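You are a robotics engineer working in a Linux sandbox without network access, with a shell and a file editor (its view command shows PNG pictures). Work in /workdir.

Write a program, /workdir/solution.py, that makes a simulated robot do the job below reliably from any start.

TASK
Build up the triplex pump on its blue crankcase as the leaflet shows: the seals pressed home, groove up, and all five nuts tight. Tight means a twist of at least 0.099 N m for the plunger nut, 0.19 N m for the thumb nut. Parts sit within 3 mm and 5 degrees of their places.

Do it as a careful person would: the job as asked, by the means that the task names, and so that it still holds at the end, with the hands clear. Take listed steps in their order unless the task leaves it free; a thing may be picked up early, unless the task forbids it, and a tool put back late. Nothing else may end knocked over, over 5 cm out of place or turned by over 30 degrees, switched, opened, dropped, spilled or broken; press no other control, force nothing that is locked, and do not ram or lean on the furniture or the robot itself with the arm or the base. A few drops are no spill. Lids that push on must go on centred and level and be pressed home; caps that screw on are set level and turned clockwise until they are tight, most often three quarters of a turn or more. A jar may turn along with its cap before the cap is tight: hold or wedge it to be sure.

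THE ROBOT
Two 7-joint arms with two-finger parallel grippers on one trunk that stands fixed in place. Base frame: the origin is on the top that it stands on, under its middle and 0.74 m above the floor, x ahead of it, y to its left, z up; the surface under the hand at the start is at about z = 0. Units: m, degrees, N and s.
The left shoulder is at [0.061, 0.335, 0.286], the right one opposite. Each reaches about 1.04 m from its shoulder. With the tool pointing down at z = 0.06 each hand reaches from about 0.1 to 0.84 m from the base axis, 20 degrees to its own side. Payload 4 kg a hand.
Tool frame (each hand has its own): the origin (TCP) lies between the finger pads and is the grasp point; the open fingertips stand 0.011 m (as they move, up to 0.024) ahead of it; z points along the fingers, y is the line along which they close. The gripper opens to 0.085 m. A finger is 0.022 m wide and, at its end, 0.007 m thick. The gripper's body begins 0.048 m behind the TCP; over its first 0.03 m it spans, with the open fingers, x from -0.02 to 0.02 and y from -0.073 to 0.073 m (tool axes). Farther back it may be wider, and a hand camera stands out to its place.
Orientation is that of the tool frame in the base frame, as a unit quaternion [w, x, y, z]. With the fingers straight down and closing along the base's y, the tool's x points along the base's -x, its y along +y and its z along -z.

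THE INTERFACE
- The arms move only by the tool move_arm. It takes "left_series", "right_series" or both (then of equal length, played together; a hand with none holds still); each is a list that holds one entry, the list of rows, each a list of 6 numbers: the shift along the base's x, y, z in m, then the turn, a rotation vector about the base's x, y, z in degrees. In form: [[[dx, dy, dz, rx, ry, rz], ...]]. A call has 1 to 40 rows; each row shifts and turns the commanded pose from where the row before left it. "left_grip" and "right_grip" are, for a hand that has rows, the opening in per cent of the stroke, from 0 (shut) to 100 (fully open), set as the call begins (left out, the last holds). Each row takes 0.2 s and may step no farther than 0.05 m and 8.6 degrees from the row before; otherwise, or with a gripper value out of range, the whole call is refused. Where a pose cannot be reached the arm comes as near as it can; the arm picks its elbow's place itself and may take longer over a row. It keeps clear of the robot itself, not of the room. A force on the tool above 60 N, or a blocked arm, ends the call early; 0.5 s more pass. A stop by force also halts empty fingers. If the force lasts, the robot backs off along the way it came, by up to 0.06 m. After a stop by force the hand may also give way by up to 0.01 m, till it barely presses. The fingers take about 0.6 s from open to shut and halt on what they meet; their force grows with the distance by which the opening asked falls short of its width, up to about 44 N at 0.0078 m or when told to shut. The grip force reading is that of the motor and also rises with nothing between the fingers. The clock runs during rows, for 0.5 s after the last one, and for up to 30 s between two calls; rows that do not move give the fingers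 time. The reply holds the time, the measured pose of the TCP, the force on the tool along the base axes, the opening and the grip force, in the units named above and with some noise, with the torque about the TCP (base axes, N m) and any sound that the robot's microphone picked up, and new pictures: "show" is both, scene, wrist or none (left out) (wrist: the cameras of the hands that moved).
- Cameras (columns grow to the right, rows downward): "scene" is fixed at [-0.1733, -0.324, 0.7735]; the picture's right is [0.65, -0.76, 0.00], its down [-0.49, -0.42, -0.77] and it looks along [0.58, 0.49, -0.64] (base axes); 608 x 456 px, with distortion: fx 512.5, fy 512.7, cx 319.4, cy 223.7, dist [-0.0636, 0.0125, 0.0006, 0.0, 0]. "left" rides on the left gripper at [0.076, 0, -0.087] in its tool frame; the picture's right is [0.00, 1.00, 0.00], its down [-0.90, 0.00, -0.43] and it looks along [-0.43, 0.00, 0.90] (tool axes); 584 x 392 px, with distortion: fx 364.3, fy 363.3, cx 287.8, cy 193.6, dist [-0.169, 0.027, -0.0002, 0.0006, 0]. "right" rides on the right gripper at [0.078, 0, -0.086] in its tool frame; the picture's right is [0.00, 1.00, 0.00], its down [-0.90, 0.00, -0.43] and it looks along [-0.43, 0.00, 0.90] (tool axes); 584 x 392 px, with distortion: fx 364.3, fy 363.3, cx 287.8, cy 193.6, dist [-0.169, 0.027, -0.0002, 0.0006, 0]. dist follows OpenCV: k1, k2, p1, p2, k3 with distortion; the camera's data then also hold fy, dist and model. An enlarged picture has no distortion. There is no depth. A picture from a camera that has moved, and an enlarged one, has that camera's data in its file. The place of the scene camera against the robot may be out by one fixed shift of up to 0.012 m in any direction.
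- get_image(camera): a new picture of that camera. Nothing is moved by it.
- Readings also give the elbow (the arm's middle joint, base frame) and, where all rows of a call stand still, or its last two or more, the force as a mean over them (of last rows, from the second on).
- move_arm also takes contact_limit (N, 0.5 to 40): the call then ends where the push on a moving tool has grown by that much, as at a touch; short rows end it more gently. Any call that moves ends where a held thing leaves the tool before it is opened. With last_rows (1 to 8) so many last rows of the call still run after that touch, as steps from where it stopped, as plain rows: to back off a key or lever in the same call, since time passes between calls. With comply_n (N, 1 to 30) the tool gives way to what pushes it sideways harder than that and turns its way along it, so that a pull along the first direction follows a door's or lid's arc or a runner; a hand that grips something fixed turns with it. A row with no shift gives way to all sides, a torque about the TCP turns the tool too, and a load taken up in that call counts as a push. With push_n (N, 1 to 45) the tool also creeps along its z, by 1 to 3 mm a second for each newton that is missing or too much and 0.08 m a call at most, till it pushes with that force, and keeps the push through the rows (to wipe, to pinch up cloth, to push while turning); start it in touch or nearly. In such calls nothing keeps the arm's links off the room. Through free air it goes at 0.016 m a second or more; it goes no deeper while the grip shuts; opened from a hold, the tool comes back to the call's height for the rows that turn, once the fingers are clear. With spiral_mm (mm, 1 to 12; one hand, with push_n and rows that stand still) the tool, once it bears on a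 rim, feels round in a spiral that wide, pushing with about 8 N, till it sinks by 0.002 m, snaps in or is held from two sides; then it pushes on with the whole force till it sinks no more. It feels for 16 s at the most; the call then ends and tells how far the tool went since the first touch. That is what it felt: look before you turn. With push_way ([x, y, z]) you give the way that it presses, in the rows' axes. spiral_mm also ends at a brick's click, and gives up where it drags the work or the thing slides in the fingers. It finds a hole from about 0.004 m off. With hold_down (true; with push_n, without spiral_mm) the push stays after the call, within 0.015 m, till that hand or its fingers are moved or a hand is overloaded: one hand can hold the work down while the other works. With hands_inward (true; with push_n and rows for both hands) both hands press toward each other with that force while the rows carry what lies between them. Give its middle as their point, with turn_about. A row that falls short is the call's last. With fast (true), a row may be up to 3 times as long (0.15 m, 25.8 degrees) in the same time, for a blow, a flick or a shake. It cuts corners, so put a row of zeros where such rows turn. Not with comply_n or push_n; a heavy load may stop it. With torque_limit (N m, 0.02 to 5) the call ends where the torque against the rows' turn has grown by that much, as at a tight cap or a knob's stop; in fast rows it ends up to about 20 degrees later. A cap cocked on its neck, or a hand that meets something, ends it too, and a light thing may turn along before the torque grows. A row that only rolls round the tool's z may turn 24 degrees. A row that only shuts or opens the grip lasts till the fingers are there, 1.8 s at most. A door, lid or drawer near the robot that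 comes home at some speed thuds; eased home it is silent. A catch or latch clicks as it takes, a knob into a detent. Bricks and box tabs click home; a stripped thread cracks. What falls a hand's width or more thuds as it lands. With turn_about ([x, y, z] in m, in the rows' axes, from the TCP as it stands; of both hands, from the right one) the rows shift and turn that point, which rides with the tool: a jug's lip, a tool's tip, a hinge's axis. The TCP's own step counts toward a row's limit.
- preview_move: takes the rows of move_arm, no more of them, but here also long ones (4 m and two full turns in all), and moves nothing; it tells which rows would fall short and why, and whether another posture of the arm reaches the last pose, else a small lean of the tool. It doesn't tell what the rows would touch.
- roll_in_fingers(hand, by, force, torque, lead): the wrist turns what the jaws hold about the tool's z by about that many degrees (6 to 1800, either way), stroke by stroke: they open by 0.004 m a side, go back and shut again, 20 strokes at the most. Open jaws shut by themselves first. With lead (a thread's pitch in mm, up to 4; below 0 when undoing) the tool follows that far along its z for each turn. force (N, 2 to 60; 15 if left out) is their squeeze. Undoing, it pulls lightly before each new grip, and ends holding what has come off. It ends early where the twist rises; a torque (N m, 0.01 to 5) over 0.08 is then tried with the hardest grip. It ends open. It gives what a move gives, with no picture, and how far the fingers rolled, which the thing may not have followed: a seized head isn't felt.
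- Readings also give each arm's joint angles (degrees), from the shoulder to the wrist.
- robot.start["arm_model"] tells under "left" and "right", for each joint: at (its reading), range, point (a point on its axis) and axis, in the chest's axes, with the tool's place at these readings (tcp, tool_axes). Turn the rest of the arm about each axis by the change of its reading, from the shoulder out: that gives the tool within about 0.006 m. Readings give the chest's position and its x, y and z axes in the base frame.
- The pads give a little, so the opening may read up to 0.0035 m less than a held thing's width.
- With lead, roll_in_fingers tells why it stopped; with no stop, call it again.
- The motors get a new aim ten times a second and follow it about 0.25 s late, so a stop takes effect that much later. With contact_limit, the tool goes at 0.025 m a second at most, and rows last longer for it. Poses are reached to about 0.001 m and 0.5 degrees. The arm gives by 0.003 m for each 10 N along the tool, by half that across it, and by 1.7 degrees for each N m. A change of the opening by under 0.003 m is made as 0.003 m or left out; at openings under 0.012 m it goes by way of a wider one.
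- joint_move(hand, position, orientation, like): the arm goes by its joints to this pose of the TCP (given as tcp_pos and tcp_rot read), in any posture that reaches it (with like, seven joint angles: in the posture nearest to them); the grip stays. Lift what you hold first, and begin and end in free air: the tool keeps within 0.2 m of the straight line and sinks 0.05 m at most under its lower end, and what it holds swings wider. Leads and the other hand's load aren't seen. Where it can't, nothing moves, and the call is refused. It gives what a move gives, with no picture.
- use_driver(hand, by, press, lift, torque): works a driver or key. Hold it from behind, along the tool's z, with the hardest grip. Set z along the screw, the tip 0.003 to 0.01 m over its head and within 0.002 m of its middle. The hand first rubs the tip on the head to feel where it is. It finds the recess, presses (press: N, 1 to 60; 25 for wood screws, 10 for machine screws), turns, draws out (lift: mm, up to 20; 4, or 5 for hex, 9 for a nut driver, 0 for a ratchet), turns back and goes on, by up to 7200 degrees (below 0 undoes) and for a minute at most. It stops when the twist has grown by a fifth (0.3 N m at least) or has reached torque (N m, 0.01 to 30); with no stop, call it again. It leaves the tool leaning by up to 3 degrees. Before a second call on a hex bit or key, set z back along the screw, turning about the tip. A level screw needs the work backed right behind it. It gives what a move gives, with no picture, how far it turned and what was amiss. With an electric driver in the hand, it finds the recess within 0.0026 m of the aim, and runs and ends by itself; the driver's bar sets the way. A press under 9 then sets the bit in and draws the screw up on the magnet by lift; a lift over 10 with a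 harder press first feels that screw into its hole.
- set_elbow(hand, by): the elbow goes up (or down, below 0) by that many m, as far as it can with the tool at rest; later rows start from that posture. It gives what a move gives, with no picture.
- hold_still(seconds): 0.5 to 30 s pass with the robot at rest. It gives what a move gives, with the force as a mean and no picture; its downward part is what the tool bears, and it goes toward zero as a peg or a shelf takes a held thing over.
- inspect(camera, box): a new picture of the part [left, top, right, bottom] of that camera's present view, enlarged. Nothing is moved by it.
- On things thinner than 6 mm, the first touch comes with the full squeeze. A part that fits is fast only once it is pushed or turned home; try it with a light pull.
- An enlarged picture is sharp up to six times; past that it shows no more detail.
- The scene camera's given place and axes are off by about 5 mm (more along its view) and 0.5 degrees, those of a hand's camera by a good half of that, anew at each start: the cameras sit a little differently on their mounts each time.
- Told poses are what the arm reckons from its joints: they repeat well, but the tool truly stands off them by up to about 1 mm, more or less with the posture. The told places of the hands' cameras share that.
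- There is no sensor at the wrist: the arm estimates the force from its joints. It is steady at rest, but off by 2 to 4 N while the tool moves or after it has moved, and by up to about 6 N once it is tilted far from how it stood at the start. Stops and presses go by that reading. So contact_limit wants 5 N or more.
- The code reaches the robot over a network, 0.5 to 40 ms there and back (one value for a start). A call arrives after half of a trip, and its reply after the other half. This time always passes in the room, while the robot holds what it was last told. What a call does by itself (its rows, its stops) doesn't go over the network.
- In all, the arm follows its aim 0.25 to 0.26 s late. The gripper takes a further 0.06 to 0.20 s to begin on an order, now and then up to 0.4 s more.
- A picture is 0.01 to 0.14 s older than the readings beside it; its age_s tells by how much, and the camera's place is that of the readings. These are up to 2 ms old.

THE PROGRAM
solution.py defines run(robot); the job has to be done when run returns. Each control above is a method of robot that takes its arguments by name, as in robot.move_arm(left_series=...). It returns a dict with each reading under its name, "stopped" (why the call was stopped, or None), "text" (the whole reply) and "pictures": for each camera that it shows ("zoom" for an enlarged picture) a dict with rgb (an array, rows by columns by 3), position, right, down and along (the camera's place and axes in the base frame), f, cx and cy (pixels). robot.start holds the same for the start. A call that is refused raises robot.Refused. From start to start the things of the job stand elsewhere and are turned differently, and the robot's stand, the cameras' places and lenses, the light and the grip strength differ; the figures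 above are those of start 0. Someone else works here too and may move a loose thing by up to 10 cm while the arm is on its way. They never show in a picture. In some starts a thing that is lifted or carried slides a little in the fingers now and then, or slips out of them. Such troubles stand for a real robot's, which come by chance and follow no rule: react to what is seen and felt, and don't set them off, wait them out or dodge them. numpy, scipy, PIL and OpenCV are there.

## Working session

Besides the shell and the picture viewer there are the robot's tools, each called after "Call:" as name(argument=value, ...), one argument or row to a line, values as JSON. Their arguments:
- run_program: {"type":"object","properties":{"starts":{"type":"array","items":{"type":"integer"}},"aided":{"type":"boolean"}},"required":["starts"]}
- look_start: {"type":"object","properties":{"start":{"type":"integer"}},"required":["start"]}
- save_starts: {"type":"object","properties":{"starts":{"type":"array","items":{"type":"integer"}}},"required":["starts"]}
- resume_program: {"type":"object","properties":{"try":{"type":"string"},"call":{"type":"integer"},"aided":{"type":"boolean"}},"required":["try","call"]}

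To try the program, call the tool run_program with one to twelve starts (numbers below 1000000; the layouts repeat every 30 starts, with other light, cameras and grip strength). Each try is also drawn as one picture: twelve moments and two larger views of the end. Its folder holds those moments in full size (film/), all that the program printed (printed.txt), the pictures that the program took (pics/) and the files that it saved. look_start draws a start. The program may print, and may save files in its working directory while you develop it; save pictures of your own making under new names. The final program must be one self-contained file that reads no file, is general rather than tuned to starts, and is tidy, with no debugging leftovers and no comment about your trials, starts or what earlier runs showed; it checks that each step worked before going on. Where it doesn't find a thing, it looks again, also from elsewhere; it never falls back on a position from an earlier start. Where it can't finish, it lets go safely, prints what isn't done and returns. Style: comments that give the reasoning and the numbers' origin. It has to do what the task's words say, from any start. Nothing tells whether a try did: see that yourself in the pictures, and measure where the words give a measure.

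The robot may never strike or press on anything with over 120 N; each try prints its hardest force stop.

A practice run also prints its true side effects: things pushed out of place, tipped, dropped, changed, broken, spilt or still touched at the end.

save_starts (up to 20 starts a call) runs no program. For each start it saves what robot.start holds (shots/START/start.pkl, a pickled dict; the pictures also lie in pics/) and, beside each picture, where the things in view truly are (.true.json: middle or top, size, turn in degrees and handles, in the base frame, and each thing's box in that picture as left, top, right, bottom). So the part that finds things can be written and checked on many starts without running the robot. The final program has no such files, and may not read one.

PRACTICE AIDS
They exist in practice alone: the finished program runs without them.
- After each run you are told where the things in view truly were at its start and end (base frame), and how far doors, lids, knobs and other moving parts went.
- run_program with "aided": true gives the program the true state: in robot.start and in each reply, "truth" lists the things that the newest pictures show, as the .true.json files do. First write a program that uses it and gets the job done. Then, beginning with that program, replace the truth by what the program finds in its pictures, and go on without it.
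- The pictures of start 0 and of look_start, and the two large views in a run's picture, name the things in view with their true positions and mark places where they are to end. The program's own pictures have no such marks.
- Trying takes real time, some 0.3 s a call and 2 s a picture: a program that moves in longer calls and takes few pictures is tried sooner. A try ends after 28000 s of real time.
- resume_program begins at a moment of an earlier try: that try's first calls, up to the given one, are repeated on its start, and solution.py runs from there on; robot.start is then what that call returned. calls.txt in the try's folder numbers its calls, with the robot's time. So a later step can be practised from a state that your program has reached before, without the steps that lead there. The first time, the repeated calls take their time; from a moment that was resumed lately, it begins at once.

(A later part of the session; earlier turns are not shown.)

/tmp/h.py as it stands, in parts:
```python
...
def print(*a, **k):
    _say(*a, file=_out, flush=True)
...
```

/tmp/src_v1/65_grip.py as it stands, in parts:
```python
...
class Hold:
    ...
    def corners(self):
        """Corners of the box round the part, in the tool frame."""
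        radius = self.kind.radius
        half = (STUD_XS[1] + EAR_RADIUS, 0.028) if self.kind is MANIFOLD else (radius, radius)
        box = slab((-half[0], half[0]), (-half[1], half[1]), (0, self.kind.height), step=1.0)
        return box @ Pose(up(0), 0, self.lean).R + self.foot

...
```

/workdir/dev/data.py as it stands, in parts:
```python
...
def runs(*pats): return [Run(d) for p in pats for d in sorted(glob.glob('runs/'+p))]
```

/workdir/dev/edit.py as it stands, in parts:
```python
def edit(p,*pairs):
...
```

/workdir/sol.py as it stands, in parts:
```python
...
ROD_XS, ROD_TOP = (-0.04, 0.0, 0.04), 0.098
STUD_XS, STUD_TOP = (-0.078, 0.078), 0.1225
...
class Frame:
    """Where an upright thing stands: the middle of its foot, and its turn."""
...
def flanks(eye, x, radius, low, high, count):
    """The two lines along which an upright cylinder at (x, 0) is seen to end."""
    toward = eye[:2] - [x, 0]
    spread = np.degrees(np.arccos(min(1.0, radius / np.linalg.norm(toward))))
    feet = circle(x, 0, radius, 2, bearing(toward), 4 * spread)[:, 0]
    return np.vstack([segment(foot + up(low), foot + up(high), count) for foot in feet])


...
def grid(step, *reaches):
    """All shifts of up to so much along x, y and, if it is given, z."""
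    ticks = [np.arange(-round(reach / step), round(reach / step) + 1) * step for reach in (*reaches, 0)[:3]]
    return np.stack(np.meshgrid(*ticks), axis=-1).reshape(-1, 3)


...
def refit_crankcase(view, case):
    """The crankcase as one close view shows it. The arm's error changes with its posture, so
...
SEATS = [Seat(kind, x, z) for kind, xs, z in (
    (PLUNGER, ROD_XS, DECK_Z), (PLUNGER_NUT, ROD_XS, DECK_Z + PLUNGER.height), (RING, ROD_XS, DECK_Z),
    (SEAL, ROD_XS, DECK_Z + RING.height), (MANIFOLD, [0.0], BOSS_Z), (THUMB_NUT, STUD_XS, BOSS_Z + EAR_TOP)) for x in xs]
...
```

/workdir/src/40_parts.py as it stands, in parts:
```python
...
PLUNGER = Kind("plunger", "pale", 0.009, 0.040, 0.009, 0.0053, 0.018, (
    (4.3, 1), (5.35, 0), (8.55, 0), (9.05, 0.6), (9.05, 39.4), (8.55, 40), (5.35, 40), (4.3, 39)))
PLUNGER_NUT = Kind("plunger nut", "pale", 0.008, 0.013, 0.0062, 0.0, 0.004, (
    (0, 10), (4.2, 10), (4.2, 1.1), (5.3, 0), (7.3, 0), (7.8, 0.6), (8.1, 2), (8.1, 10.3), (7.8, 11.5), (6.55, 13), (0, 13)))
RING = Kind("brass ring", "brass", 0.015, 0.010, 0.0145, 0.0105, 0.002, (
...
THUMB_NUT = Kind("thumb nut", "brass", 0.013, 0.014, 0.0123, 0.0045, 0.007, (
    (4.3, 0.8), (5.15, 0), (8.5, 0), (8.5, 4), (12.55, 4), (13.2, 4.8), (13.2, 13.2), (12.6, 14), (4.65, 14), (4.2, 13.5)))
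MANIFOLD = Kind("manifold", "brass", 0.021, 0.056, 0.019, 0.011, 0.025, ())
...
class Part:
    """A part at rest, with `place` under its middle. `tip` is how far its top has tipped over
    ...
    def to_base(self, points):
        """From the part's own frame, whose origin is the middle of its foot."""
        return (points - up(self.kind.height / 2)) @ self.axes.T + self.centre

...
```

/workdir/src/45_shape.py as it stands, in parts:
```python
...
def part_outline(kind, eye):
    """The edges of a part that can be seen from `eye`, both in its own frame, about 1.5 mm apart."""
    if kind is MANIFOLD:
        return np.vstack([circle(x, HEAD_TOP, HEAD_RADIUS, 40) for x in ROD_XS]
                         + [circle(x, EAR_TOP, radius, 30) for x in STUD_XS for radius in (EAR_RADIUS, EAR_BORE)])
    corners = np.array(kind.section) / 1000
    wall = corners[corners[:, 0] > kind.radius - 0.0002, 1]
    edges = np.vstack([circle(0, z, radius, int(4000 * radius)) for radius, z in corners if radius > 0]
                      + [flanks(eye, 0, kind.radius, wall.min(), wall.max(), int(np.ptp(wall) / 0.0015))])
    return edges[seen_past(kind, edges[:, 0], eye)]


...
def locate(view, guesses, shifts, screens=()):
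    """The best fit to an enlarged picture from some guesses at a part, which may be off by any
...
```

```bash
cd /workdir && cat src/50_space.py src/25_edges.py src/30_case.py
```

```text
# ---------------------------------------------------------------------------------------------
# Room for the hand

def fingertip(opening):
    """How far the fingertips stand ahead of the TCP: each finger swings on a link of 0.057 m."""
    return 0.0243 - 0.057 + np.sqrt(0.057 ** 2 - (opening / 2 - 0.0055) ** 2)


def hand_boxes(opening):
    """The hand's outline as boxes in the tool frame, with y folded to one side. Each row holds
    the least and greatest x and y and the foremost z; all boxes reach back to the wrist."""
    half, tip = opening / 2, fingertip(opening)
    return np.array([[-0.011, 0.011, half, half + 0.007, tip],            # fingertip
                     [-0.011, 0.011, half, half + 0.013, tip - 0.007],    # finger
                     [-0.018, 0.018, -1.0, half + 0.040, tip - 0.044],    # links
                     [-0.021, 0.021, -1.0, 0.074, -0.047],                # palm
                     [-0.039, 0.039, -1.0, 0.074, -0.077],                # body
                     [-0.055, 0.100, -1.0, 0.020, -0.082],                # camera and plug
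                     [-0.050, 0.080, -1.0, 0.050, -0.135]])               # wrist module


def clearance(pose, boxes, points):
    """Least distance between the hand and any of the points; zero where they touch."""
    x, y, z = ((points - pose.p) @ pose.R).T
    near = (np.abs(x) < 0.2) & (np.abs(y) < 0.2) & (z > -WRIST_TO_TCP - 0.05)
    x, y, z = x[near, None], np.abs(y[near, None]), z[near, None]
    gaps = [np.maximum(boxes[:, 0] - x, x - boxes[:, 1]), np.maximum(boxes[:, 2] - y, y - boxes[:, 3]),
            z - boxes[:, 4]]
    return float(np.sqrt(sum(np.maximum(gap, 0) ** 2 for gap in gaps).min(initial=0.01)))


def slab(xs, ys, zs, step=0.01):
    """Points that fill a box; each of xs, ys and zs is a pair of bounds."""
    ticks = [np.linspace(low, high, int(np.ceil((high - low) / step)) + 1) for low, high in (xs, ys, zs)]
    return np.stack(np.meshgrid(*ticks), axis=-1).reshape(-1, 3)


def hide_hand(view, position, axes, opening):
    """Marks the fingers and their links in a picture from the hand's own camera."""
    half, tip = opening / 2 - 0.002, fingertip(opening) + 0.002
    for side in (-1, 1):
        for width, inner, outer, front in ((0.012, 0.0, 0.015, tip), (0.019, -0.004, 0.045, tip - 0.042)):
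            corners = slab((-width, width), (half + inner, half + outer), (-0.045, front))
            view.hide(position + (corners * [1, side, 1]) @ axes.T)


def robot_points():
    """The robot's fixed parts: the column under each arm, and the trunk's foot, bracket and pole."""
    rings = [circle(0, z, 0.050 if z < 0.18 else 0.075, 24)[:, 0] + shoulder * [1, 1, 0]
             for shoulder in SHOULDERS.values() for z in np.arange(0.0, 0.37, 0.02)]
    rings += [circle(-0.16 * z, z, 0.025, 10)[:, 0] for z in np.arange(0.12, 0.8, 0.02)]
    return np.vstack([*rings, circle(0, 0.05, 0.052, 30)[:, 0], slab((-0.11, 0.07), (-0.03, 0.03), (0.115, 0.115))])


def crankcase_points(case):
    """The crankcase's plate with its bolts, its body and shaft, and its rods and studs."""
    posts = [circle(x, z, ROD_RADIUS, 6)[:, 0] for xs, top in ((ROD_XS, ROD_TOP), (STUD_XS, STUD_TOP))
             for x in xs for z in np.arange(top, DECK_Z, -0.012)]
    return case.to_base(np.vstack([slab((-0.12, 0.12), (-0.062, 0.062), (0.012, 0.012), 0.006),
                                   slab((-0.093, 0.093), (-0.044, 0.044), (0.03, DECK_Z), 0.009),
                                   slab((-0.06, 0.06), (-0.055, 0.055), (0.032, 0.032), 0.009),
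                                   slab((-0.125, 0.125), (-0.012, 0.012), (0.04, 0.04), 0.006), *posts]))


def part_points(part):
    """Points on the outside of a part."""
    kind = part.kind
    if kind is MANIFOLD:
        points = [slab((-0.06, 0.06), (-0.021, 0.021), (kind.height,) * 2, 0.006),
                  slab((-0.087, 0.087), (-0.009, 0.009), (0.02, EAR_TOP), 0.008),
                  slab((-0.05, 0.05), (-0.026, 0.026), (0.04, 0.04), 0.01)]      # the ports on its sides
    else:
        points = [circle(0, z, kind.radius, 16)[:, 0] for z in np.linspace(0, kind.height, 2 + int(kind.height / 0.015))]
    return part.to_base(np.vstack(points))


def gap(part, places):
    """How far places on the bench lie outside a part's outline."""
    x, y, _ = np.moveaxis(Frame(part.place, part.yaw).from_base(places), -1, 0)
    if part.kind is MANIFOLD:
        return np.minimum(np.hypot(np.maximum(np.abs(x) - 0.042, 0), y) - 0.024,
                          np.hypot(np.maximum(np.abs(x) - STUD_XS[1], 0), y) - EAR_RADIUS)
    if part.tip == LYING:
        return np.maximum(np.abs(x) - part.kind.height / 2, np.abs(y) - part.kind.radius)
    return np.hypot(x, y) - part.kind.radius


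class Bench:
    """What is known of the bench: where the loose parts are, and what else is in the hand's way."""

    CELL = 0.01
    FENCE = 0.36                  # the wall stands close behind the leaflet: the hand stays this side of it

    def __init__(self, case):
        self.case, self.parts, self.built, self.mistakes = case, [], [], []
        self.kinds = (*ROUND_KINDS, MANIFOLD)     # those that are still wanted
        xs, ys = np.arange(-0.7, 0.7, self.CELL), np.arange(0.45, -self.FENCE, -self.CELL)
        self.cells = case.to_base(np.stack(np.broadcast_arrays(xs[:, None], ys[None, :], 0.0), axis=-1))
        fence = case.to_base(slab((-0.9, 0.9), (-self.FENCE,) * 2, (0.0, 0.7), 0.03))
        self.fixed = np.vstack([robot_points(), crankcase_points(case), fence])
        # A cell is known once it has been seen bare, or under a thing whose shape is known.
        self.known = (np.abs(xs[:, None]) < 0.135) & (np.abs(ys[None, :]) < 0.072)
        for foot in (*SHOULDERS.values(), up(0)):
            self.known |= np.linalg.norm((self.cells - foot)[..., :2], axis=-1) < 0.065
        self.others = self.other_things()

    def observe(self, view):
        """Takes in a picture: forgets parts that are gone, adds or corrects those that it shows.
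        Returns its materials."""
        for box in (((-0.125, 0.125), (-0.064, 0.064), (0.0, 0.01)), ((-0.125, 0.125), (-0.012, 0.012), (0.0, 0.04)),
                    ((-0.092, 0.092), (-0.045, 0.045), (0.0, DECK_Z)), ((-0.09, 0.09), (-0.012, 0.012), (0.0, 0.125))):
            view.hide(self.case.to_base(slab(*box, step=0.05)))
        for part in self.built:
            view.hide(part_points(part))
        materials = Materials(view)
        self.parts = [part for part in self.parts if not self.shown_gone(part, view, materials)]
        for part in find_parts(view, materials, self.kinds):
            if self.credit(part) > FAINTEST_PART:
                self.add(part)
        bare = cv2.erode(cv2.blur(materials.bench, (3, 3)), np.ones((3, 3)))
        near = np.linalg.norm(self.cells - view.eye, axis=-1) < 0.7
        seen = ((sample(bare, view.project(self.cells)) > 0.7) & near).astype(np.uint8)
        self.known |= cv2.morphologyEx(seen, cv2.MORPH_OPEN, np.ones((2, 2))) > 0
        self.others = self.other_things()
        return materials

    def credit(self, part):
        """A sighting's score, less something for each time that a close look did not bear it out."""
        return part.score - 0.25 * sum(wrong.kind is part.kind and gap(wrong, part.place) < 0.005 for wrong in self.mistakes)

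    def of_kind(self, kind):
        return [part for part in self.parts if part.kind is kind]

    def remove(self, part):
        self.parts = [other for other in self.parts if other is not part]

    def strays(self, view, materials, kind):
        """Blobs of a kind's colour and size that no sure part accounts for, the likeliest first:
        a part that has fallen over looks like that. Other people's things do too, but the bench
        under those has never been seen bare."""
        def on_bare_ground(stray):
            under = gap(stray, self.cells) < self.CELL / 2
            return self.known[under].sum() > 0.7 * under.sum()

        for part in self.parts:
            if part.score > SURE_PART:
                view.hide(part_points(part))
        found = [stray for stray in find_strays(view, materials, kind) if self.credit(stray) > FAINTEST_PART and on_bare_ground(stray)]
        return sorted(found, key=lambda stray: -self.credit(stray))

    @staticmethod
    def shown_gone(part, view, materials):
        radius = (part.kind.bore + part.kind.face) / 2
        pixels = view.project(part.to_base(circle(0, 0.7 * part.kind.height, radius, 12)[:, 0]))
        return sample(materials.bench, pixels).mean() > 0.75

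    def add(self, part):
        """Two parts cannot share a place. The manifold always wins, since its ears look like
        plungers. Else the better sighting does, and of two that agree in kind, the newer; but
        only a close look tells which way up a part is."""
        def outranks(new, old):
            if (new.kind is MANIFOLD) != (old.kind is MANIFOLD):
                return new.kind is MANIFOLD
            return new.score >= old.score - (0.3 if new.kind is old.kind and old.tip == UPRIGHT else 0.0)

        rivals = [old for old in self.parts if min(gap(old, part.place), gap(part, old.place)) < 0.007
                  or old.kind is part.kind is MANIFOLD]
        if all(outranks(part, old) for old in rivals):
            part.score = max([part.score] + [old.score for old in rivals if old.kind is part.kind])
            self.parts = [old for old in self.parts if old not in rivals] + [part]
            self.known |= gap(part, self.cells) < 0.016

    def other_things(self):
        """Points on top of whatever covers the cells that are not known. Small things lie flat,
        under 0.04 m. A wide one is taken for a leaflet, whose board rises away from the robot
        twice as fast as it recedes, up to 0.27 m."""
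        unknown = (~self.known).astype(np.uint8)
        wide = cv2.dilate(cv2.morphologyEx(unknown, cv2.MORPH_OPEN, np.ones((13, 13))), np.ones((3, 3))) & unknown
        depth = np.zeros(wide.shape)
        for row in range(wide.shape[1]):
            depth[:, row] = wide[:, row] * (depth[:, row - 1] + self.CELL)
        heights = np.where(wide, np.minimum(2 * depth, 0.27), 0.04 * unknown)
        return (self.cells + heights[..., None] * up(1))[heights > 0]

    def build_on(self, part):
        self.built.append(part)
        self.fixed = np.vstack([self.fixed, part_points(part)])

    def obstacles(self, but=None):
        return np.vstack([self.fixed, self.others] + [part_points(part) for part in self.parts if part is not but])


# An outline is an array (n, 2, 3): points on a thing's edges, each with a second point a hair
# further along the same edge, so that moving and projecting it also gives the edge's direction.

def segment(start, end, count):
    start, end = np.array(start, float), np.array(end, float)
    points = start + ((np.arange(count) + 0.5) / count)[:, None] * (end - start)
    return np.stack([points, points + 1e-4 * unit(end - start)], axis=1)


def circle(x, z, radius, count, middle=0.0, span=360.0):
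    """A level circle about (x, 0, z), or the arc of it that is centred on the bearing `middle`."""
    angles = np.radians(middle + span * ((np.arange(count) + 0.5) / count - 0.5))[:, None] + [0, 0.01]
    return np.stack([x + radius * np.cos(angles), radius * np.sin(angles), z + 0 * angles], axis=-1)


def rectangle(half, z, count):
    corners = [(half[0] * i, half[1] * j, z) for i, j in ((1, 1), (-1, 1), (-1, -1), (1, -1))]
    return np.vstack([segment(corners[k - 1], corners[k], count if k % 2 else count // 2) for k in range(4)])


def flanks(eye, x, radius, low, high, count):
    """The two lines along which an upright cylinder at (x, 0) is seen to end."""
    toward = eye[:2] - [x, 0]
    spread = np.degrees(np.arccos(min(1.0, radius / np.linalg.norm(toward))))
    feet = circle(x, 0, radius, 2, bearing(toward), 4 * spread)[:, 0]
    return np.vstack([segment(foot + up(low), foot + up(high), count) for foot in feet])


def edge_profiles(view, outline, reach):
    """Pixels of an outline, their normals, and the contrast at each half pixel along those."""
    ends = view.project(outline)
    pixels, along = ends[:, 0], unit(ends[:, 1] - ends[:, 0])
    normals = along[:, ::-1] * [-1, 1]
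    steps = np.arange(-reach - 1, reach + 1.01, 0.5)
    lines = pixels[:, None] + steps[:, None] * normals[:, None]
    colours = np.mean([sample(view.soft, lines + k * along[:, None]) for k in (-1.5, 0, 1.5)], axis=0)
    contrast = np.linalg.norm(colours[:, 2:] - colours[:, :-2], axis=-1)
    return pixels, normals, steps[1:-1], contrast * view.inside(pixels, reach + 3)[:, None]


def nearest_edges(view, outline, reach):
    """For each point of an outline: the edge that best combines strength with nearness, its
    normal, and whether it stands out of the grain."""
    pixels, normals, steps, contrast = edge_profiles(view, outline, reach)
    inner = contrast[:, 1:-1]
    peaks = inner * (inner >= contrast[:, :-2]) * (inner > contrast[:, 2:])
    best = (peaks * np.exp(-(steps[1:-1] / reach) ** 2)).argmax(axis=1)
    rows = np.arange(len(best))
    before, at, after = (contrast[rows, best + k] for k in range(3))
    offsets = steps[best + 1] + 0.25 * (before - after) / np.minimum(before - 2 * at + after, -1e-6)
    found = peaks[rows, best] > FAINTEST_EDGE
    return pixels + (offsets * found)[:, None] * normals, normals, found


def best_shift(view, outline, shifts, cap=3 * FAINTEST_EDGE, reach=1.0):
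    """The one of many shifts that lays an outline within `reach` pixels of the most edges.
    Contrast counts only up to a cap, so that many faint edges outweigh a few glaring ones."""
    ends = view.project(outline)
    normals = reach * unit(ends[:, 1] - ends[:, 0])[:, ::-1] * [-1, 1]
    pixels = view.project(outline[:, 0] + shifts[:, None])
    contrast = np.linalg.norm(sample(view.soft, pixels + normals) - sample(view.soft, pixels - normals), axis=-1)
    scores = np.mean(np.tanh(contrast / (cap * reach)) * view.inside(pixels, 2), axis=1)
    return shifts[scores.argmax()], float(scores.max())


def grid(step, *reaches):
    """All shifts of up to so much along x, y and, if it is given, z."""
    ticks = [np.arange(-round(reach / step), round(reach / step) + 1) * step for reach in (*reaches, 0)[:3]]
    return np.stack(np.meshgrid(*ticks), axis=-1).reshape(-1, 3)


def fit_edges(model, start, spread, reaches, expected=None):
    """Adjusts the unknowns x until the outlines lie on the pictures' edges. `model(x)` lists
    pairs of view and outline; `spread` is how far each unknown may be from `expected`; edges are
    sought within each of `reaches` (pixels) in turn. Returns x and the share of points that fit."""
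    x, spread = np.array(start, float), np.array(spread, float)
    expected = x.copy() if expected is None else expected

    def pixels(values):
        return np.vstack([view.project(outline[:, 0]) for view, outline in model(values)])

    for reach in reaches:
        edges, normals, found = map(np.concatenate, zip(*(nearest_edges(*pair, reach) for pair in model(x))))
        now = pixels(x)
        misses = np.sum((now - edges) * normals, axis=1)
        slopes = np.column_stack([np.sum((pixels(x + nudge) - now) * normals, axis=1) / 0.01
                                  for nudge in np.diag(0.01 * spread)])
        tolerance, step = max(0.3, reach / 4), np.zeros(len(x))
        for _ in range(8):                        # Cauchy weights let stray edges go
            weights = found / (9 * (tolerance ** 2 + (misses + slopes @ step) ** 2))
            step = -np.linalg.solve(slopes.T @ (slopes * weights[:, None]) + np.eye(len(x)),
                                    slopes.T @ (weights * misses) + (x - expected) / spread)
        x = x + step * spread
    return x, float(np.mean(found & (np.abs(misses + slopes @ step) < max(0.7, reach / 2))))

# ---------------------------------------------------------------------------------------------
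# Finding the crankcase

def blueness(rgb):
    r, g, b = cv2.GaussianBlur(rgb.astype(np.float32), (0, 0), 0.8).transpose(2, 0, 1) + 4
    return np.clip(((b - np.maximum(r, g)) / b - 0.15) / 0.15, 0, 1)


def rough_crankcase(views):
    """Best guess at the crankcase, and its score from 0 to 1. From above it shows two blue bands
    0.17 m long beside the deck; those in the leaflet's drawings are half as long. A slanting
    view shows one band only, which puts the guess off by up to 0.04 m."""
    step, best = 0.003, (0.0, None)
    xs, ys = np.arange(0.0, 0.9, step), np.arange(-0.8, 0.8, step)
    level = np.stack(np.broadcast_arrays(xs[:, None], ys[None, :], 0.04), axis=-1)
    offsets = np.stack(np.meshgrid(*[np.arange(-45, 46) * step] * 2, indexing="ij"), axis=-1)
    for view in views:
        blue = sample(blueness(view.rgb), view.project(level))
        for yaw in range(0, 180, 3):
            along, across = np.abs(offsets @ about("z", yaw)[:2, :2]).transpose(2, 0, 1)
            bands = (along < 0.088) & (across > 0.027) & (across < 0.041)
            bare = (along < 0.115) & (across < 0.07) & ((along > 0.092) | (across < 0.024))
            score = cv2.filter2D(blue, -1, ((bands - 0.7 * bare) / bands.sum()).astype(np.float32))
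            i, j = np.unravel_index(score.argmax(), score.shape)
            if score[i, j] > best[0]:
                best = (float(score[i, j]), Frame([xs[i], ys[j], 0.0], yaw))
    return best[1], best[0]


def crankcase_outline(view, case):
    eye = case.from_base(view.eye)
    edges = [rectangle(DECK_HALF, DECK_Z, 40), rectangle(PLATE_HALF, PLATE_Z, 30)]
    posts = [(x, DECK_Z, ROD_TOP) for x in ROD_XS] + [(x, BOSS_Z, STUD_TOP) for x in STUD_XS]
    for x, low, high in posts:                    # the flanks end under the thread
        edges += [flanks(eye, x, ROD_RADIUS, low + 0.002, high - 0.012, 10), circle(x, high, ROD_END_RADIUS, 12)]
    edges += [circle(x, BOSS_Z, BOSS_RADIUS, 20) for x in STUD_XS]
    return case.to_base(np.vstack(edges))


def calibrate(views, rough, doubt):
    """Finds the crankcase and the camera's mount together, from views taken all round it: a
    wrong mount would make it seem to circle as the hand turns. `doubt` is how far off the rough
    place may be. Returns both, and the share of the outline that fits."""
    def lay(view, yaw):
        outline = crankcase_outline(view, Frame(rough.p, yaw))
        return best_shift(view, outline, grid(0.0015, 0.021, 0.021), 8 * FAINTEST_EDGE)

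    def model(x):
        for view, shift in zip(views, x[10:].reshape(-1, 3)):
            view.set_mount(x[4:10])
            yield view, crankcase_outline(view, Frame(x[:3] + shift, x[3]))

    yaw = max(rough.yaw + np.arange(-4, 5), key=lambda turn: lay(views[0], turn)[1])
    expected = np.r_[rough.p, yaw, np.zeros(6 + 3 * len(views))]
    start = np.r_[expected[:10], np.ravel([lay(view, yaw)[0] for view in views])]
    # The bench is at z = 0, the mount is off by some 3 mm and 0.3 degrees, and each view has an
    # error of its own since the arm's true place differs from the told one with its posture.
    spread = np.r_[doubt, doubt, 0.0003, 3.0, [0.004] * 3, [0.005] * 3, [0.0003] * (3 * len(views))]
    x, share = fit_edges(model, start, spread, (7, 6, 5, 4, 3, 2, 1.5), expected)
    return Frame(x[:3], x[3]), x[4:10], share


def refit_crankcase(view, case):
    """The crankcase as one close view shows it. The arm's error changes with its posture, so
    the place that counts is the one seen from where the parts are put on."""
    def model(x):
        yield view, crankcase_outline(view, Frame(case.p + x[:3], case.yaw + x[3]))

    x, _ = fit_edges(model, np.zeros(4), [0.001, 0.001, 0.0002, 0.3], (4, 3, 2, 1.5))
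    return Frame(case.p + x[:3], case.yaw + x[3])
```

```bash
cd /workdir && cat dev/edit.py dev/harness.py dev/data.py dev/t20.py dev/t27.py build.sh
```

```text
def edit(p,*pairs):
    p='/workdir/src/'+p; s=open(p).read()
    for a,b in pairs:
        if isinstance(a,tuple):
            i=s.index(a[0]); j=s.index(a[1],i) if a[1] else len(s); s=s[:i]+b+s[j:]
        else:
            assert a in s,(p,a); s=s.replace(a,b)
    open(p,'w').write(s)


# ---- development harness (not part of the final program)
import pickle as _pickle, time as _time, traceback as _tb
np.set_printoptions(precision=4, suppress=True, linewidth=200)
_run = run
_say = print; _out = open('debug.txt', 'w')
def print(*a, **k):
    _say(*a, file=_out, flush=True)
class _Spy:
    def __init__(s, robot):
        s._r = robot; s.start = robot.start; s.Refused = robot.Refused; s.log = []; s.t = 0
        s.log.append(('start', {}, s._slim(robot.start)))
    def _slim(s, o):
        o = dict(o); o['pictures'] = {c: {k: v for k, v in p.items() if k != 'rgb'} for c, p in o.get('pictures', {}).items()}
        return o
    def __getattr__(s, name):
        def call(**k):
            t0 = _time.time()
            try: o = getattr(s._r, name)(**k)
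            except s.Refused as e:
                print('   REFUSED', name, e); raise
            s.log.append((name, k, s._slim(o)))
            h = k.get('hand') or ('left' if 'left_series' in k else 'right')
            if h + '_tcp_pos' in o and name not in ('get_image', 'inspect'):
                ex = [x for x in o['text'].split('\n') if not x.startswith(('left', 'right', 'chest', 't:', 'stopped', 'truth'))]
                n = len(k[h + '_series'][0]) if name == 'move_arm' else ''
                print(f"   #{len(s.log)-1} {name[:5]} {h[0]}{n} t{o['t']} p{np.array(o[h+'_tcp_pos'])} F{np.array(o[h+'_contact_force'])} Tz{o[h+'_ft_torque'][2]} w{o[h+'_width']} q{np.round(o[h+'_joint angles']).astype(int)}", (o['stopped'] or '')[:110], *ex)
            return o
        return call
def run(robot):
    spy = _Spy(robot); t0 = _time.time(); globals()['SPY'] = spy
    try: _run(spy)
    except Exception: print(_tb.format_exc()); _say(_tb.format_exc()[-300:])
    finally:
        _pickle.dump(spy.log, open('log.pkl', 'wb')); print('real', round(_time.time() - t0), 'from', _time.strftime('%H:%M:%S', _time.gmtime(t0)))
import sys;sys.path[:0]=['.','dev']
from sol import *
from mont import *
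import pickle,glob,re,json,time
np.set_printoptions(precision=4,suppress=True,linewidth=200)
NAMES={'ceramic plunger':'plunger','plunger nut':'plunger nut','brass ring':'brass ring','plunger seal':'seal','thumb nut':'thumb nut','pump manifold':'manifold'}
class Run:
    def __init__(s,d):
        s.d=d=d if d.startswith('runs') else 'runs/'+d;s.log=pickle.load(open(d+'/log.pkl','rb'));txt=open(d+'/debug.txt').read()
        m=re.search(r'^case \S+ \[(.*?)\] (\S+) \[(.*?)\]',txt,re.M)
        s.case=Frame([float(v) for v in m[1].split()],float(m[2]));s.mount=np.array([float(v) for v in m[3].split()])/1000
        files=[f for f in sorted(glob.glob(d+'/pics/*.png')) if '/000_' not in f];s.pics=[];k=0;s.truth={}
        for i,(name,args,o) in enumerate(s.log):
            for t in o.get('truth',[]):
                if t['name'] in NAMES and i<40: s.truth[(NAMES[t['name']],*t['centre'][:2])]=t
            if i==0: continue
            for c,p in o['pictures'].items():
                s.pics.append((i,c,p,files[k]));k+=1
        s.side=s.pics[0][1]
    def view(s,k):
        i,c,p,f=s.pics[k];v=View(dict(p,rgb=np.array(Image.open(f).convert('RGB'))),s.mount);v.call=i
        o=[o for n,a,o in s.log[:i+1] if s.side+'_tcp_pos' in o][-1];q=o[s.side+'_tcp_rot']
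        v.tcp=np.array(o[s.side+'_tcp_pos']);v.R=Rotation.from_quat([*q[1:],q[0]]).as_matrix();v.w=o[s.side+'_width'];v.zoom=c=='zoom'
        if c!='zoom':hide_hand(v,v.tcp,v.R,v.w)
        return v
    def at(s,call):
        return s.view([p[0] for p in s.pics].index(call))
    def views(s): return [s.view(k) for k in range(len(s.pics))]
def runs(*pats): return [Run(d) for p in pats for d in sorted(glob.glob('runs/'+p))]
from t18 import *
from types import SimpleNamespace as NS
res={};ims=[]
for r,v,kind,t,held in hovers(sys.argv[1:]):
    if not held: continue
    c=np.array(t['centre']);arm=NS(p=v.tcp,R=v.R);lean=Pose.nearest_to(v.tcp,v.R).lean
    nom=Hold.of(Part(kind,up(0)),grip_pose(Part(kind,up(0)),0,round(lean)))
    if t['tilt']>90: nom=Hold(kind,nom.centre,nom.lean+180)
    h,s=nom.measured(shrink(v,7000,c),arm);tr=(c-v.tcp)@v.R
    res.setdefault(kind.name,[]).append(f"{r.d[14:]:>2}#{v.call} slid{((h.centre-nom.centre)*1000).round(1)} err{((h.centre-tr)*1000).round(1)} lean {wrap(h.lean-lean,180):.1f} tilt {t['tilt']} sh {s:.2f}")
for k,L in res.items(): print(k,*L,sep='\n  ')
# identify on all close-ups
from t22 import *
import sol,re,io,contextlib
rng=np.random.default_rng(0);res={}
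def ident(v,g):
    b=io.StringIO()
    with contextlib.redirect_stdout(b): p=identify(v,g)
    return p,b.getvalue().split(g.kind.name)[1].strip()
for r,v,kind,t in zooms(sys.argv[1].split(','),sys.argv[2:]):
    c=np.array(t['centre'])*[1,1,0]
    if np.linalg.norm(np.array(t['centre'])-v.tcp)<.04 or (kind is not MANIFOLD and np.hypot(*(c-v.tcp)[:2])>.03 and v.tcp[2]<.12):continue
    v=shrink(v,4900,c);g=Part(kind,c+np.r_[rng.normal(0,.002,2),0],t['yaw'] if kind is MANIFOLD else 0)
    p,txt=ident(v,g);tilt=0 if kind in REVERSIBLE and t['tilt']>135 else 90*round(t['tilt']/90)
    ok=p is not None and p.tip==tilt and np.linalg.norm(p.place-c)<.003
    slant=np.degrees(np.arccos(unit(v.eye-c)[2]))
    res.setdefault((kind.name,tilt),[]).append((ok,f"{r.d[5:8]}_{r.d[14:]}#{v.call} s{slant:.0f} y{t['yaw']} {txt} {'' if p is None else ((p.place-c)*1000).round(1)[:2]}",txt))
for k,L in sorted(res.items()):
    S=[sorted(((int(a),int(a)/int(b)) for a,b in re.findall(r':(-?\d+)/(\d+)',l[2])),reverse=True)+[(0,0)] for l in L]
    print(k,sum(l[0] for l in L),'of',len(L),'least share',round(min(s[0][1] for s in S),2),'least lead',min(s[0][0]-s[1][0] for s in S))
    for l,s in zip(L,S):
        if not l[0] or s[0][1]<.5 or s[0][0]-s[1][0]<12: print('   ',l[0],l[1])
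#!/bin/bash
cd /workdir; cat src/[0-9]*.py > sol.py; cat sol.py $1 > solution.py; python3 -c "import ast;ast.parse(open('solution.py').read())"
```

```bash
cd /workdir && ls runs | tail -12; grep -h "^seen\|^refit" runs/014_start_4/debug.txt | head -30; cat dev/t22.py dev/t18.py | head -60
```

```text
012_start0
012_start1
012_start13
012_start4
013_start0
013_start2
013_start4
013_start8
014_start1
014_start13
014_start16
014_start4
# all zooms of loose parts with truth
from t18 import *
def zooms(pats,kinds=None):
    for r in runs(*pats):
        for k,(i,c,p,f) in enumerate(r.pics):
            if c!='zoom':continue
            T=[t for t in r.log[i][2].get('truth',[]) if t['name'] in NAMES and t['centre'][2]<.03]
            if not T: continue
            if kinds and not any(NAMES[t['name']] in kinds for t in T): continue
            v=r.view(k)
            t=min(T,key=lambda t:np.linalg.norm(v.project(np.array(t['centre']))-v.size/2))
            if np.linalg.norm(v.project(np.array(t['centre']))-v.size/2)/v.scale(np.array(t['centre']))>.03 or (kinds and NAMES[t['name']] not in kinds): continue
            yield r,v,K[NAMES[t['name']]],t
if __name__=='__main__':
    ims=[];lab=[]
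    for r,v,kind,t in zooms(['013_start[08]'],sys.argv[1:]):
        ims.append(draw(v,np.zeros((0,2,3)),np.array(t['centre']),kind.radius*1.6,190));lab.append(f"{r.d[14:]}#{v.call} {t['tilt']}")
    mont(ims,8,'view/a.png',lab)
from t16 import *
def shrink(v,scale,at):
    f=min(1,scale/v.scale(at))
    rgb=cv2.resize(v.rgb,None,fx=f,fy=f,interpolation=cv2.INTER_AREA);fx=rgb.shape[1]/v.rgb.shape[1];fy=rgb.shape[0]/v.rgb.shape[0]
    w=View(dict(rgb=rgb,f=v.focal[0]*fx,fy=v.focal[1]*fy,cx=(v.centre[0]+.5)*fx-.5,cy=(v.centre[1]+.5)*fy-.5,position=v.eye,right=v.axes[:,0],down=v.axes[:,1],along=v.axes[:,2]))
    w.tcp,w.R,w.w,w.call=v.tcp,v.R,v.w,v.call
    return w
def draw(v,o,c,rad=.022,N=300):
    s=v.scale(c)*rad;m=v.project(c);k=N/(2*s)
    im=cv2.warpAffine(v.rgb,np.array([[k,0,N/2-k*m[0]],[0,k,N/2-k*m[1]]]),(N,N),flags=cv2.INTER_CUBIC)
    for p in (v.project(o[:,0])-m)*k+N/2: cv2.circle(im,(int(p[0]*8),int(p[1]*8)),5,(255,0,255),-1,cv2.LINE_AA,3)
    return im
if __name__=='__main__':
    rng=np.random.default_rng(0);res={}
    for r,v,kind,t,held in hovers(['012_start*']):
        if held or t['centre'][2]>.03: continue
        c=np.array(t['centre'])*[1,1,0];v=shrink(v,4900,c);g=c+np.r_[rng.normal(0,.002,2),0]
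        out=[]
        for gs in ([Part(kind,g,t['yaw'])],[Part(kind,g,0,180)],[Part(kind,g,y,90) for y in range(0,360,20)])[:1 if kind is MANIFOLD else 3]:
            p,e,s=locate(v,gs,.006);out.append(f"{e:4.0f}/{s:.2f}")
            if p.tip==(180 if t['tilt']>90 else 0): err=((p.place-c)*1000).round(1)
        res.setdefault(kind.name,[]).append(f"{r.d[14:]:>2} t{t['tilt']} {' '.join(out)} {err}")
    for k,L in res.items(): print(k,*L[::1 if len(L)<9 else 2],sep='\n  ')grep: runs/014_start_4/debug.txt: No such file or directory
```

```bash
cd /workdir && for s in 1 4 13 16; do echo == $s; grep -h "^seen\|^refit" runs/014_start$s/debug.txt | awk '!a[$2$3$4]++' | head -20; done; python3 - <<'E'
import pickle
L=pickle.load(open('runs/014_start4/log.pkl','rb'))
print(L[0][2]['truth'][:3])
print({t['name'] for t in L[0][2]['truth']})
E
```

```text
== 1
refit [ 0.3598  0.2703 -0.0001] 90.14460948694662 90.14617425805697 180.146174258057
seen plunger -0.04 [-0.8043 -0.3801  0.6753] 102 0.72 home 102
seen plunger 0.0 [ 0.0094 -0.6052  2.3714] 100 0.71 home 99
seen plunger 0.04 [-1.7975 -0.9981 10.7157] -73 -0.51 home -84
seen plunger 0.04 [-0.7017 -0.3447  0.8438] 104 0.74 home 104
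seen plunger nut -0.04 [ 1.538  -0.4568  5.1332] 92 0.82 home 90
== 4
refit [ 0.4184 -0.2612 -0.0001] 135.2311624768543 135.22779432989523 225.22779432989523
seen plunger -0.04 [0.2562 0.0448 4.4454] 111 0.79 home 105
seen plunger -0.04 [0.5606 0.3733 5.4681] 106 0.75 home 103
seen plunger -0.04 [-0.7107  0.1498 14.0952] -75 -0.53 home -77
seen plunger -0.04 [ 0.2619 -0.5482  1.1058] 102 0.73 home 102
seen plunger 0.0 [0.6399 0.3589 4.3851] 102 0.73 home 100
seen plunger 0.0 [0.5252 0.3295 4.4274] 108 0.77 home 105
seen plunger 0.0 [-0.9188 -1.3472  1.1656] -67 -0.48 home -67
seen plunger 0.0 [-0.1112 -0.6594  1.1389] 99 0.70 home 99
seen plunger 0.04 [0.7523 0.2191 3.3025] 103 0.73 home 100
seen plunger 0.04 [-0.1637 -0.7107  0.0413] 90 0.64 home 90
seen plunger 0.04 [0.2382 0.0418 1.392 ] 95 0.68 home 93
seen plunger nut -0.04 [0.8945 0.6328 4.106 ] 85 0.75 home 81
seen plunger nut 0.0 [-0.3406 -0.7414  0.2456] 83 0.74 home 83
seen plunger nut 0.04 [ 0.1587 -0.0859  0.7699] 81 0.72 home 81
seen brass ring -0.04 [ 0.8433 -0.943   0.9553] 155 0.95 home 154
seen brass ring 0.0 [ 0.6443 -0.9942  2.3928] 148 0.91 home 147
seen brass ring 0.04 [ 1.1226 -0.0749  4.0226] 150 0.89 home 149
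seen seal -0.04 [-0.1233 -0.2416  3.1869] 154 0.84 home 147
seen seal -0.04 [-0.2782 -0.3381  2.5969] 159 0.86 home 146
== 13
refit [ 0.3604  0.2194 -0.0001] 90.0815892732591 90.06652620272996 180.06652620272996
seen plunger -0.04 [1.0302 0.3327 4.7284] 102 0.72 home 101
seen plunger -0.04 [0.2155 0.3111 2.9898] 108 0.76 home 104
seen plunger -0.04 [-0.2035 -0.2204  1.1931] 98 0.68 home 98
seen plunger 0.0 [-0.8473 -0.0403  0.8221] 96 0.68 home 96
seen plunger 0.04 [0.9403 0.1742 3.2833] 88 0.62 home 85
seen plunger 0.04 [-0.001   0.1588  1.04  ] 92 0.65 home 92
seen plunger 0.04 [ 0.5011 -0.0166  2.8358] 92 0.66 home 91
seen plunger 0.04 [-1.3085  1.1531 11.1831] -76 -0.52 home -92
seen plunger 0.04 [-0.0789  0.2878  4.6029] -82 -0.57 home -86
seen plunger 0.04 [0.4798 0.06   2.7563] 89 0.63 home 87
seen plunger 0.04 [-0.3151 -0.0535  1.1143] 91 0.64 home 91
seen plunger nut -0.04 [0.0558 0.3709 1.1812] 95 0.83 home 95
== 16
refit [ 0.3482 -0.1901 -0.0001] 134.83145316424321 134.8277926056478 224.8277926056478
seen plunger -0.04 [1.4475 0.789  4.6529] 95 0.68 home 95
seen plunger -0.04 [0.7316 0.0583 2.0899] 106 0.75 home 105
seen plunger -0.04 [1.1365 0.4583 3.2049] 104 0.74 home 101
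seen plunger -0.04 [0.7566 0.1436 2.1444] 103 0.73 home 102
seen plunger -0.04 [ 0.3198 -0.2636  0.6711] 109 0.77 home 109
seen plunger 0.0 [ 0.5009 -0.4128  2.2902] 101 0.72 home 101
seen plunger 0.04 [1.2309 1.1695 8.6652] -73 -0.52 home -77
[{'name': 'ceramic plunger', 'centre': [0.171, -0.36, 0.02], 'size': [0.018, 0.018, 0.04], 'yaw': -25.0, 'tilt': 0, 'foot_top_z': [0.0, 0.04]}, {'name': 'brass ring', 'centre': [0.598, -0.273, 0.005], 'size': [0.03, 0.03, 0.01], 'yaw': -108.0, 'tilt': 0, 'foot_top_z': [0.0, 0.01]}, {'name': 'ceramic plunger', 'centre': [0.269, -0.155, 0.02], 'size': [0.018, 0.018, 0.04], 'yaw': 111.0, 'tilt': 0, 'foot_top_z': [0.0, 0.04]}]
{'ceramic plunger', 'safety catch', 'brass ring', 'plunger seal', 'thumb nut', 'plunger nut', 'pump manifold', 'leaflet'}
```

```bash
cd /workdir && python3 - <<'E'
import sys;sys.path.insert(0,'dev')
from edit import edit
edit('40_parts.py',
 ("(0, 10), (4.2, 10), (4.2, 1.1), (5.3, 0), (7.3, 0), (7.8, 0.6), (8.1, 2), (8.1, 10.3), (7.8, 11.5), (6.55, 13), (0, 13)))",
  "(0, 10), (4.4, 10), (4.3, 1.1), (5.15, 0), (7.65, 0), (8, 0.45), (8.35, 1.95), (8.35, 10), (8.05, 11.55), (6.55, 13), (0, 13)))"),
 ("(4.3, 0.8), (5.15, 0), (8.5, 0), (8.5, 4), (12.55, 4), (13.2, 4.8), (13.2, 13.2), (12.6, 14), (4.65, 14), (4.2, 13.5)))",
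  "(4.3, 0.7), (5.15, 0), (8.5, 0), (8.8, 4), (12.6, 4), (13.3, 4.9), (13.3, 13), (12.6, 14), (4.6, 14), (4.3, 13.6)))"))
edit('45_shape.py',
 ("""    wall = corners[corners[:, 0] > kind.radius - 0.0002, 1]
""","""    widest = corners[:, 0].max()
    wall = corners[corners[:, 0] > widest - 0.0002, 1]
"""),("flanks(eye, 0, kind.radius, wall.min()","flanks(eye, 0, widest, wall.min()"))
E
./build.sh dev/harness.py
cat > dev/t31.py <<'E'
# height check vs truth
from t18 import *
def checks(r):
    last=0;built=[];case=r.case
    for l in open(r.d+'/debug.txt'):
        m=re.match(r'\s+#(\d+)',l)
        if m:last=int(m[1])
        m=re.match(r'refit \[(.*?)\] (\S+) (\S+)',l)
        if m: case=Frame([float(v) for v in m[1].split()],float(m[2]));along=float(m[3])
        m=re.match(r'seen ([a-z ]+) (\S+) ',l)
        if m:
            seat=next(s for s in SEATS if s.kind.name==m[1] and abs(s.x-float(m[2]))<1e-6)
            yield last+2,seat,case,along
if __name__=='__main__':
  for r in runs(*sys.argv[1:]):
    out={}
    for call,seat,case,along in checks(r):
        v=r.at(call);wide=r.at(call-1)
        at=lambda s,h=0,c=case:Part(s.kind,c.to_base([s.x,0,s.z+h]),along)
        T=[t for t in r.log[call][2]['truth'] if NAMES.get(t['name'])==seat.kind.name and np.hypot(*(t['centre']-at(seat).centre)[:2])<.01]
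        tr=(T[0]['centre'][2]-at(seat).centre[2])*1000 if T else None
        screens=[at(s) for s in SEATS[:SEATS.index(seat)] if s.kind in (PLUNGER,PLUNGER_NUT)]
        play=(STUD_TOP if seat.kind in (MANIFOLD, THUMB_NUT) else ROD_TOP + 0.003) - seat.z
        fit=locate(v,[at(seat,h) for h in np.arange(0,play+.001,.002)],grid(0.0005,0.001,0.001,0.001),screens)
        def hh(c):
            f=at(seat,0,c).centre;s=fit.part.centre-v.eye;n=v.eye+s*((f-v.eye)[:2]@s[:2])/(s[:2]@s[:2])
            return f"{(n-f)[2]*1000:.1f}/{np.hypot(*(n-f)[:2])*1000:.1f}"
        out.setdefault(seat.kind.name,[]).append(f"[{'-' if tr is None else round(tr)}: {hh(case)} {hh(refit_crankcase(wide,case))} {fit.share:.2f}]")
    print(r.d)
    for k,L in out.items():print('  ',k,*L[:9])
E
python3 dev/t31.py '014_*'
```

```text
runs/014_start1
   plunger [0: 2.6/0.4 1.4/0.2 0.72] [0: 2.3/0.6 1.8/0.1 0.71] [-: 15.1/0.7 15.4/0.3 -0.55] [0: 2.6/0.3 2.3/0.0 0.74]
   plunger nut [0: 2.1/0.3 1.1/0.1 0.81] [0: 0.9/0.2 0.3/0.0 0.73] [0: 1.4/0.4 0.9/0.0 0.76] [0: 1.6/0.3 0.8/0.0 0.86] [0: 1.3/0.0 0.5/0.2 0.84] [0: 2.2/0.3 0.8/0.1 0.76] [0: 1.9/0.2 0.9/0.1 0.82] [0: 2.0/0.2 1.0/0.1 0.85] [0: 2.3/0.2 1.0/0.0 0.75]
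runs/014_start13
   plunger [0: 2.4/0.3 1.0/0.1 0.73] [0: 2.6/0.3 1.1/0.1 0.75] [0: 1.8/0.2 0.9/0.5 0.67] [0: 2.9/0.2 1.9/0.5 0.68] [0: 1.2/0.2 0.7/0.0 0.61] [0: 1.2/0.1 0.7/0.1 0.64] [0: 1.8/0.0 1.2/0.2 0.67] [0: 1.8/0.1 1.1/0.2 0.70] [-: 14.5/1.0 13.4/1.2 -0.53]
   plunger nut [0: 1.8/0.4 1.1/0.2 0.75]
runs/014_start16
   plunger [0: 0.9/0.4 0.8/0.3 0.66] [0: 0.8/0.5 0.7/0.3 0.75] [0: 0.6/0.5 0.6/0.4 0.73] [0: 0.7/0.4 0.7/0.3 0.73] [0: 0.6/0.4 0.5/0.2 0.78] [0: 2.2/0.6 2.0/0.5 0.71] [-: 4.1/0.0 3.9/0.1 -0.53]
runs/014_start4
   plunger [0: 3.9/0.2 2.1/0.2 0.79] [0: 3.8/0.1 2.2/0.1 0.76] [-: 5.5/0.8 4.3/0.8 -0.61] [0: 1.6/0.6 0.5/0.3 0.74] [0: 2.6/0.2 2.0/0.1 0.72] [0: 2.9/0.2 2.1/0.1 0.75] [-: 4.8/0.3 3.5/0.0 -0.55] [0: 2.5/0.4 1.1/0.5 0.73] [0: 1.6/0.4 0.7/0.3 0.73]
   plunger nut [0: 0.1/0.2 -1.0/0.3 0.63] [0: -0.0/0.3 -1.0/0.3 0.64] [0: 0.6/0.2 -0.8/0.4 0.64] [0: 2.5/0.2 1.1/0.1 0.71] [0: 1.4/0.1 1.2/0.1 0.65]
   brass ring [0: 1.2/1.3 -0.6/1.1 0.95] [0: 3.1/1.1 1.7/1.0 0.91] [0: 2.1/0.9 1.9/0.5 0.89] [0: 1.8/0.8 1.7/0.5 0.88] [-: 37.0/0.7 36.2/0.5 -0.48] [0: -0.2/0.7 -1.4/0.5 0.97]
   seal [0: 3.8/0.1 1.8/0.3 0.83] [0: 3.6/0.0 1.8/0.3 0.86] [0: 3.4/0.3 2.1/0.2 0.81] [0: 3.5/0.1 2.1/0.2 0.83] [0: 3.5/0.1 1.8/0.3 0.76] [0: 3.0/0.3 1.6/0.2 0.84] [0: 3.7/0.2 2.0/0.2 0.83] [0: 3.6/0.1 2.1/0.2 0.83] [0: 3.2/0.0 1.6/0.3 0.83]
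```

```bash
cd /workdir && cat dev/t30.py; python3 dev/t30.py '014_*' 14 2>&1 | cut -c1-220 | head -70
```

```text
from data import *
for name in sys.argv[1].split(','):
    r=Run(name);side=r.side;n0=0;print(name)
    for i,(n,a,o) in enumerate(r.log):
        if n=='roll_in_fingers':
            p=np.array(o[side+'_tcp_pos']);T=[t for t in o.get('truth',[]) if 'nut' in t['name'] and np.hypot(*(np.array(t['centre'])-p)[:2])<.005]
            print(i,f"z{p[2]*1000:.1f} by{a['by']} T{a['torque']} F{a['force']} -> {o['fingers rolled']:.0f}/{o['strokes']} j3 {o[side+'_joint angles'][2]:.0f}",[(t['centre'][2],t['yaw']) for t in T],(o['stopped'] or '')[:50]);n0+=1
            if n0>int(sys.argv[2]):break
Traceback (most recent call last):
  File "/workdir/dev/t30.py", line 3, in <module>
    r=Run(name);side=r.side;n0=0;print(name)
  File "/workdir/dev/data.py", line 9, in __init__
    s.d=d=d if d.startswith('runs') else 'runs/'+d;s.log=pickle.load(open(d+'/log.pkl','rb'));txt=open(d+'/debug.txt').read()
                                                                     ~~~~^^^^^^^^^^^^^^^^^^^
FileNotFoundError: [Errno 2] No such file or directory: 'runs/014_*/log.pkl'
```

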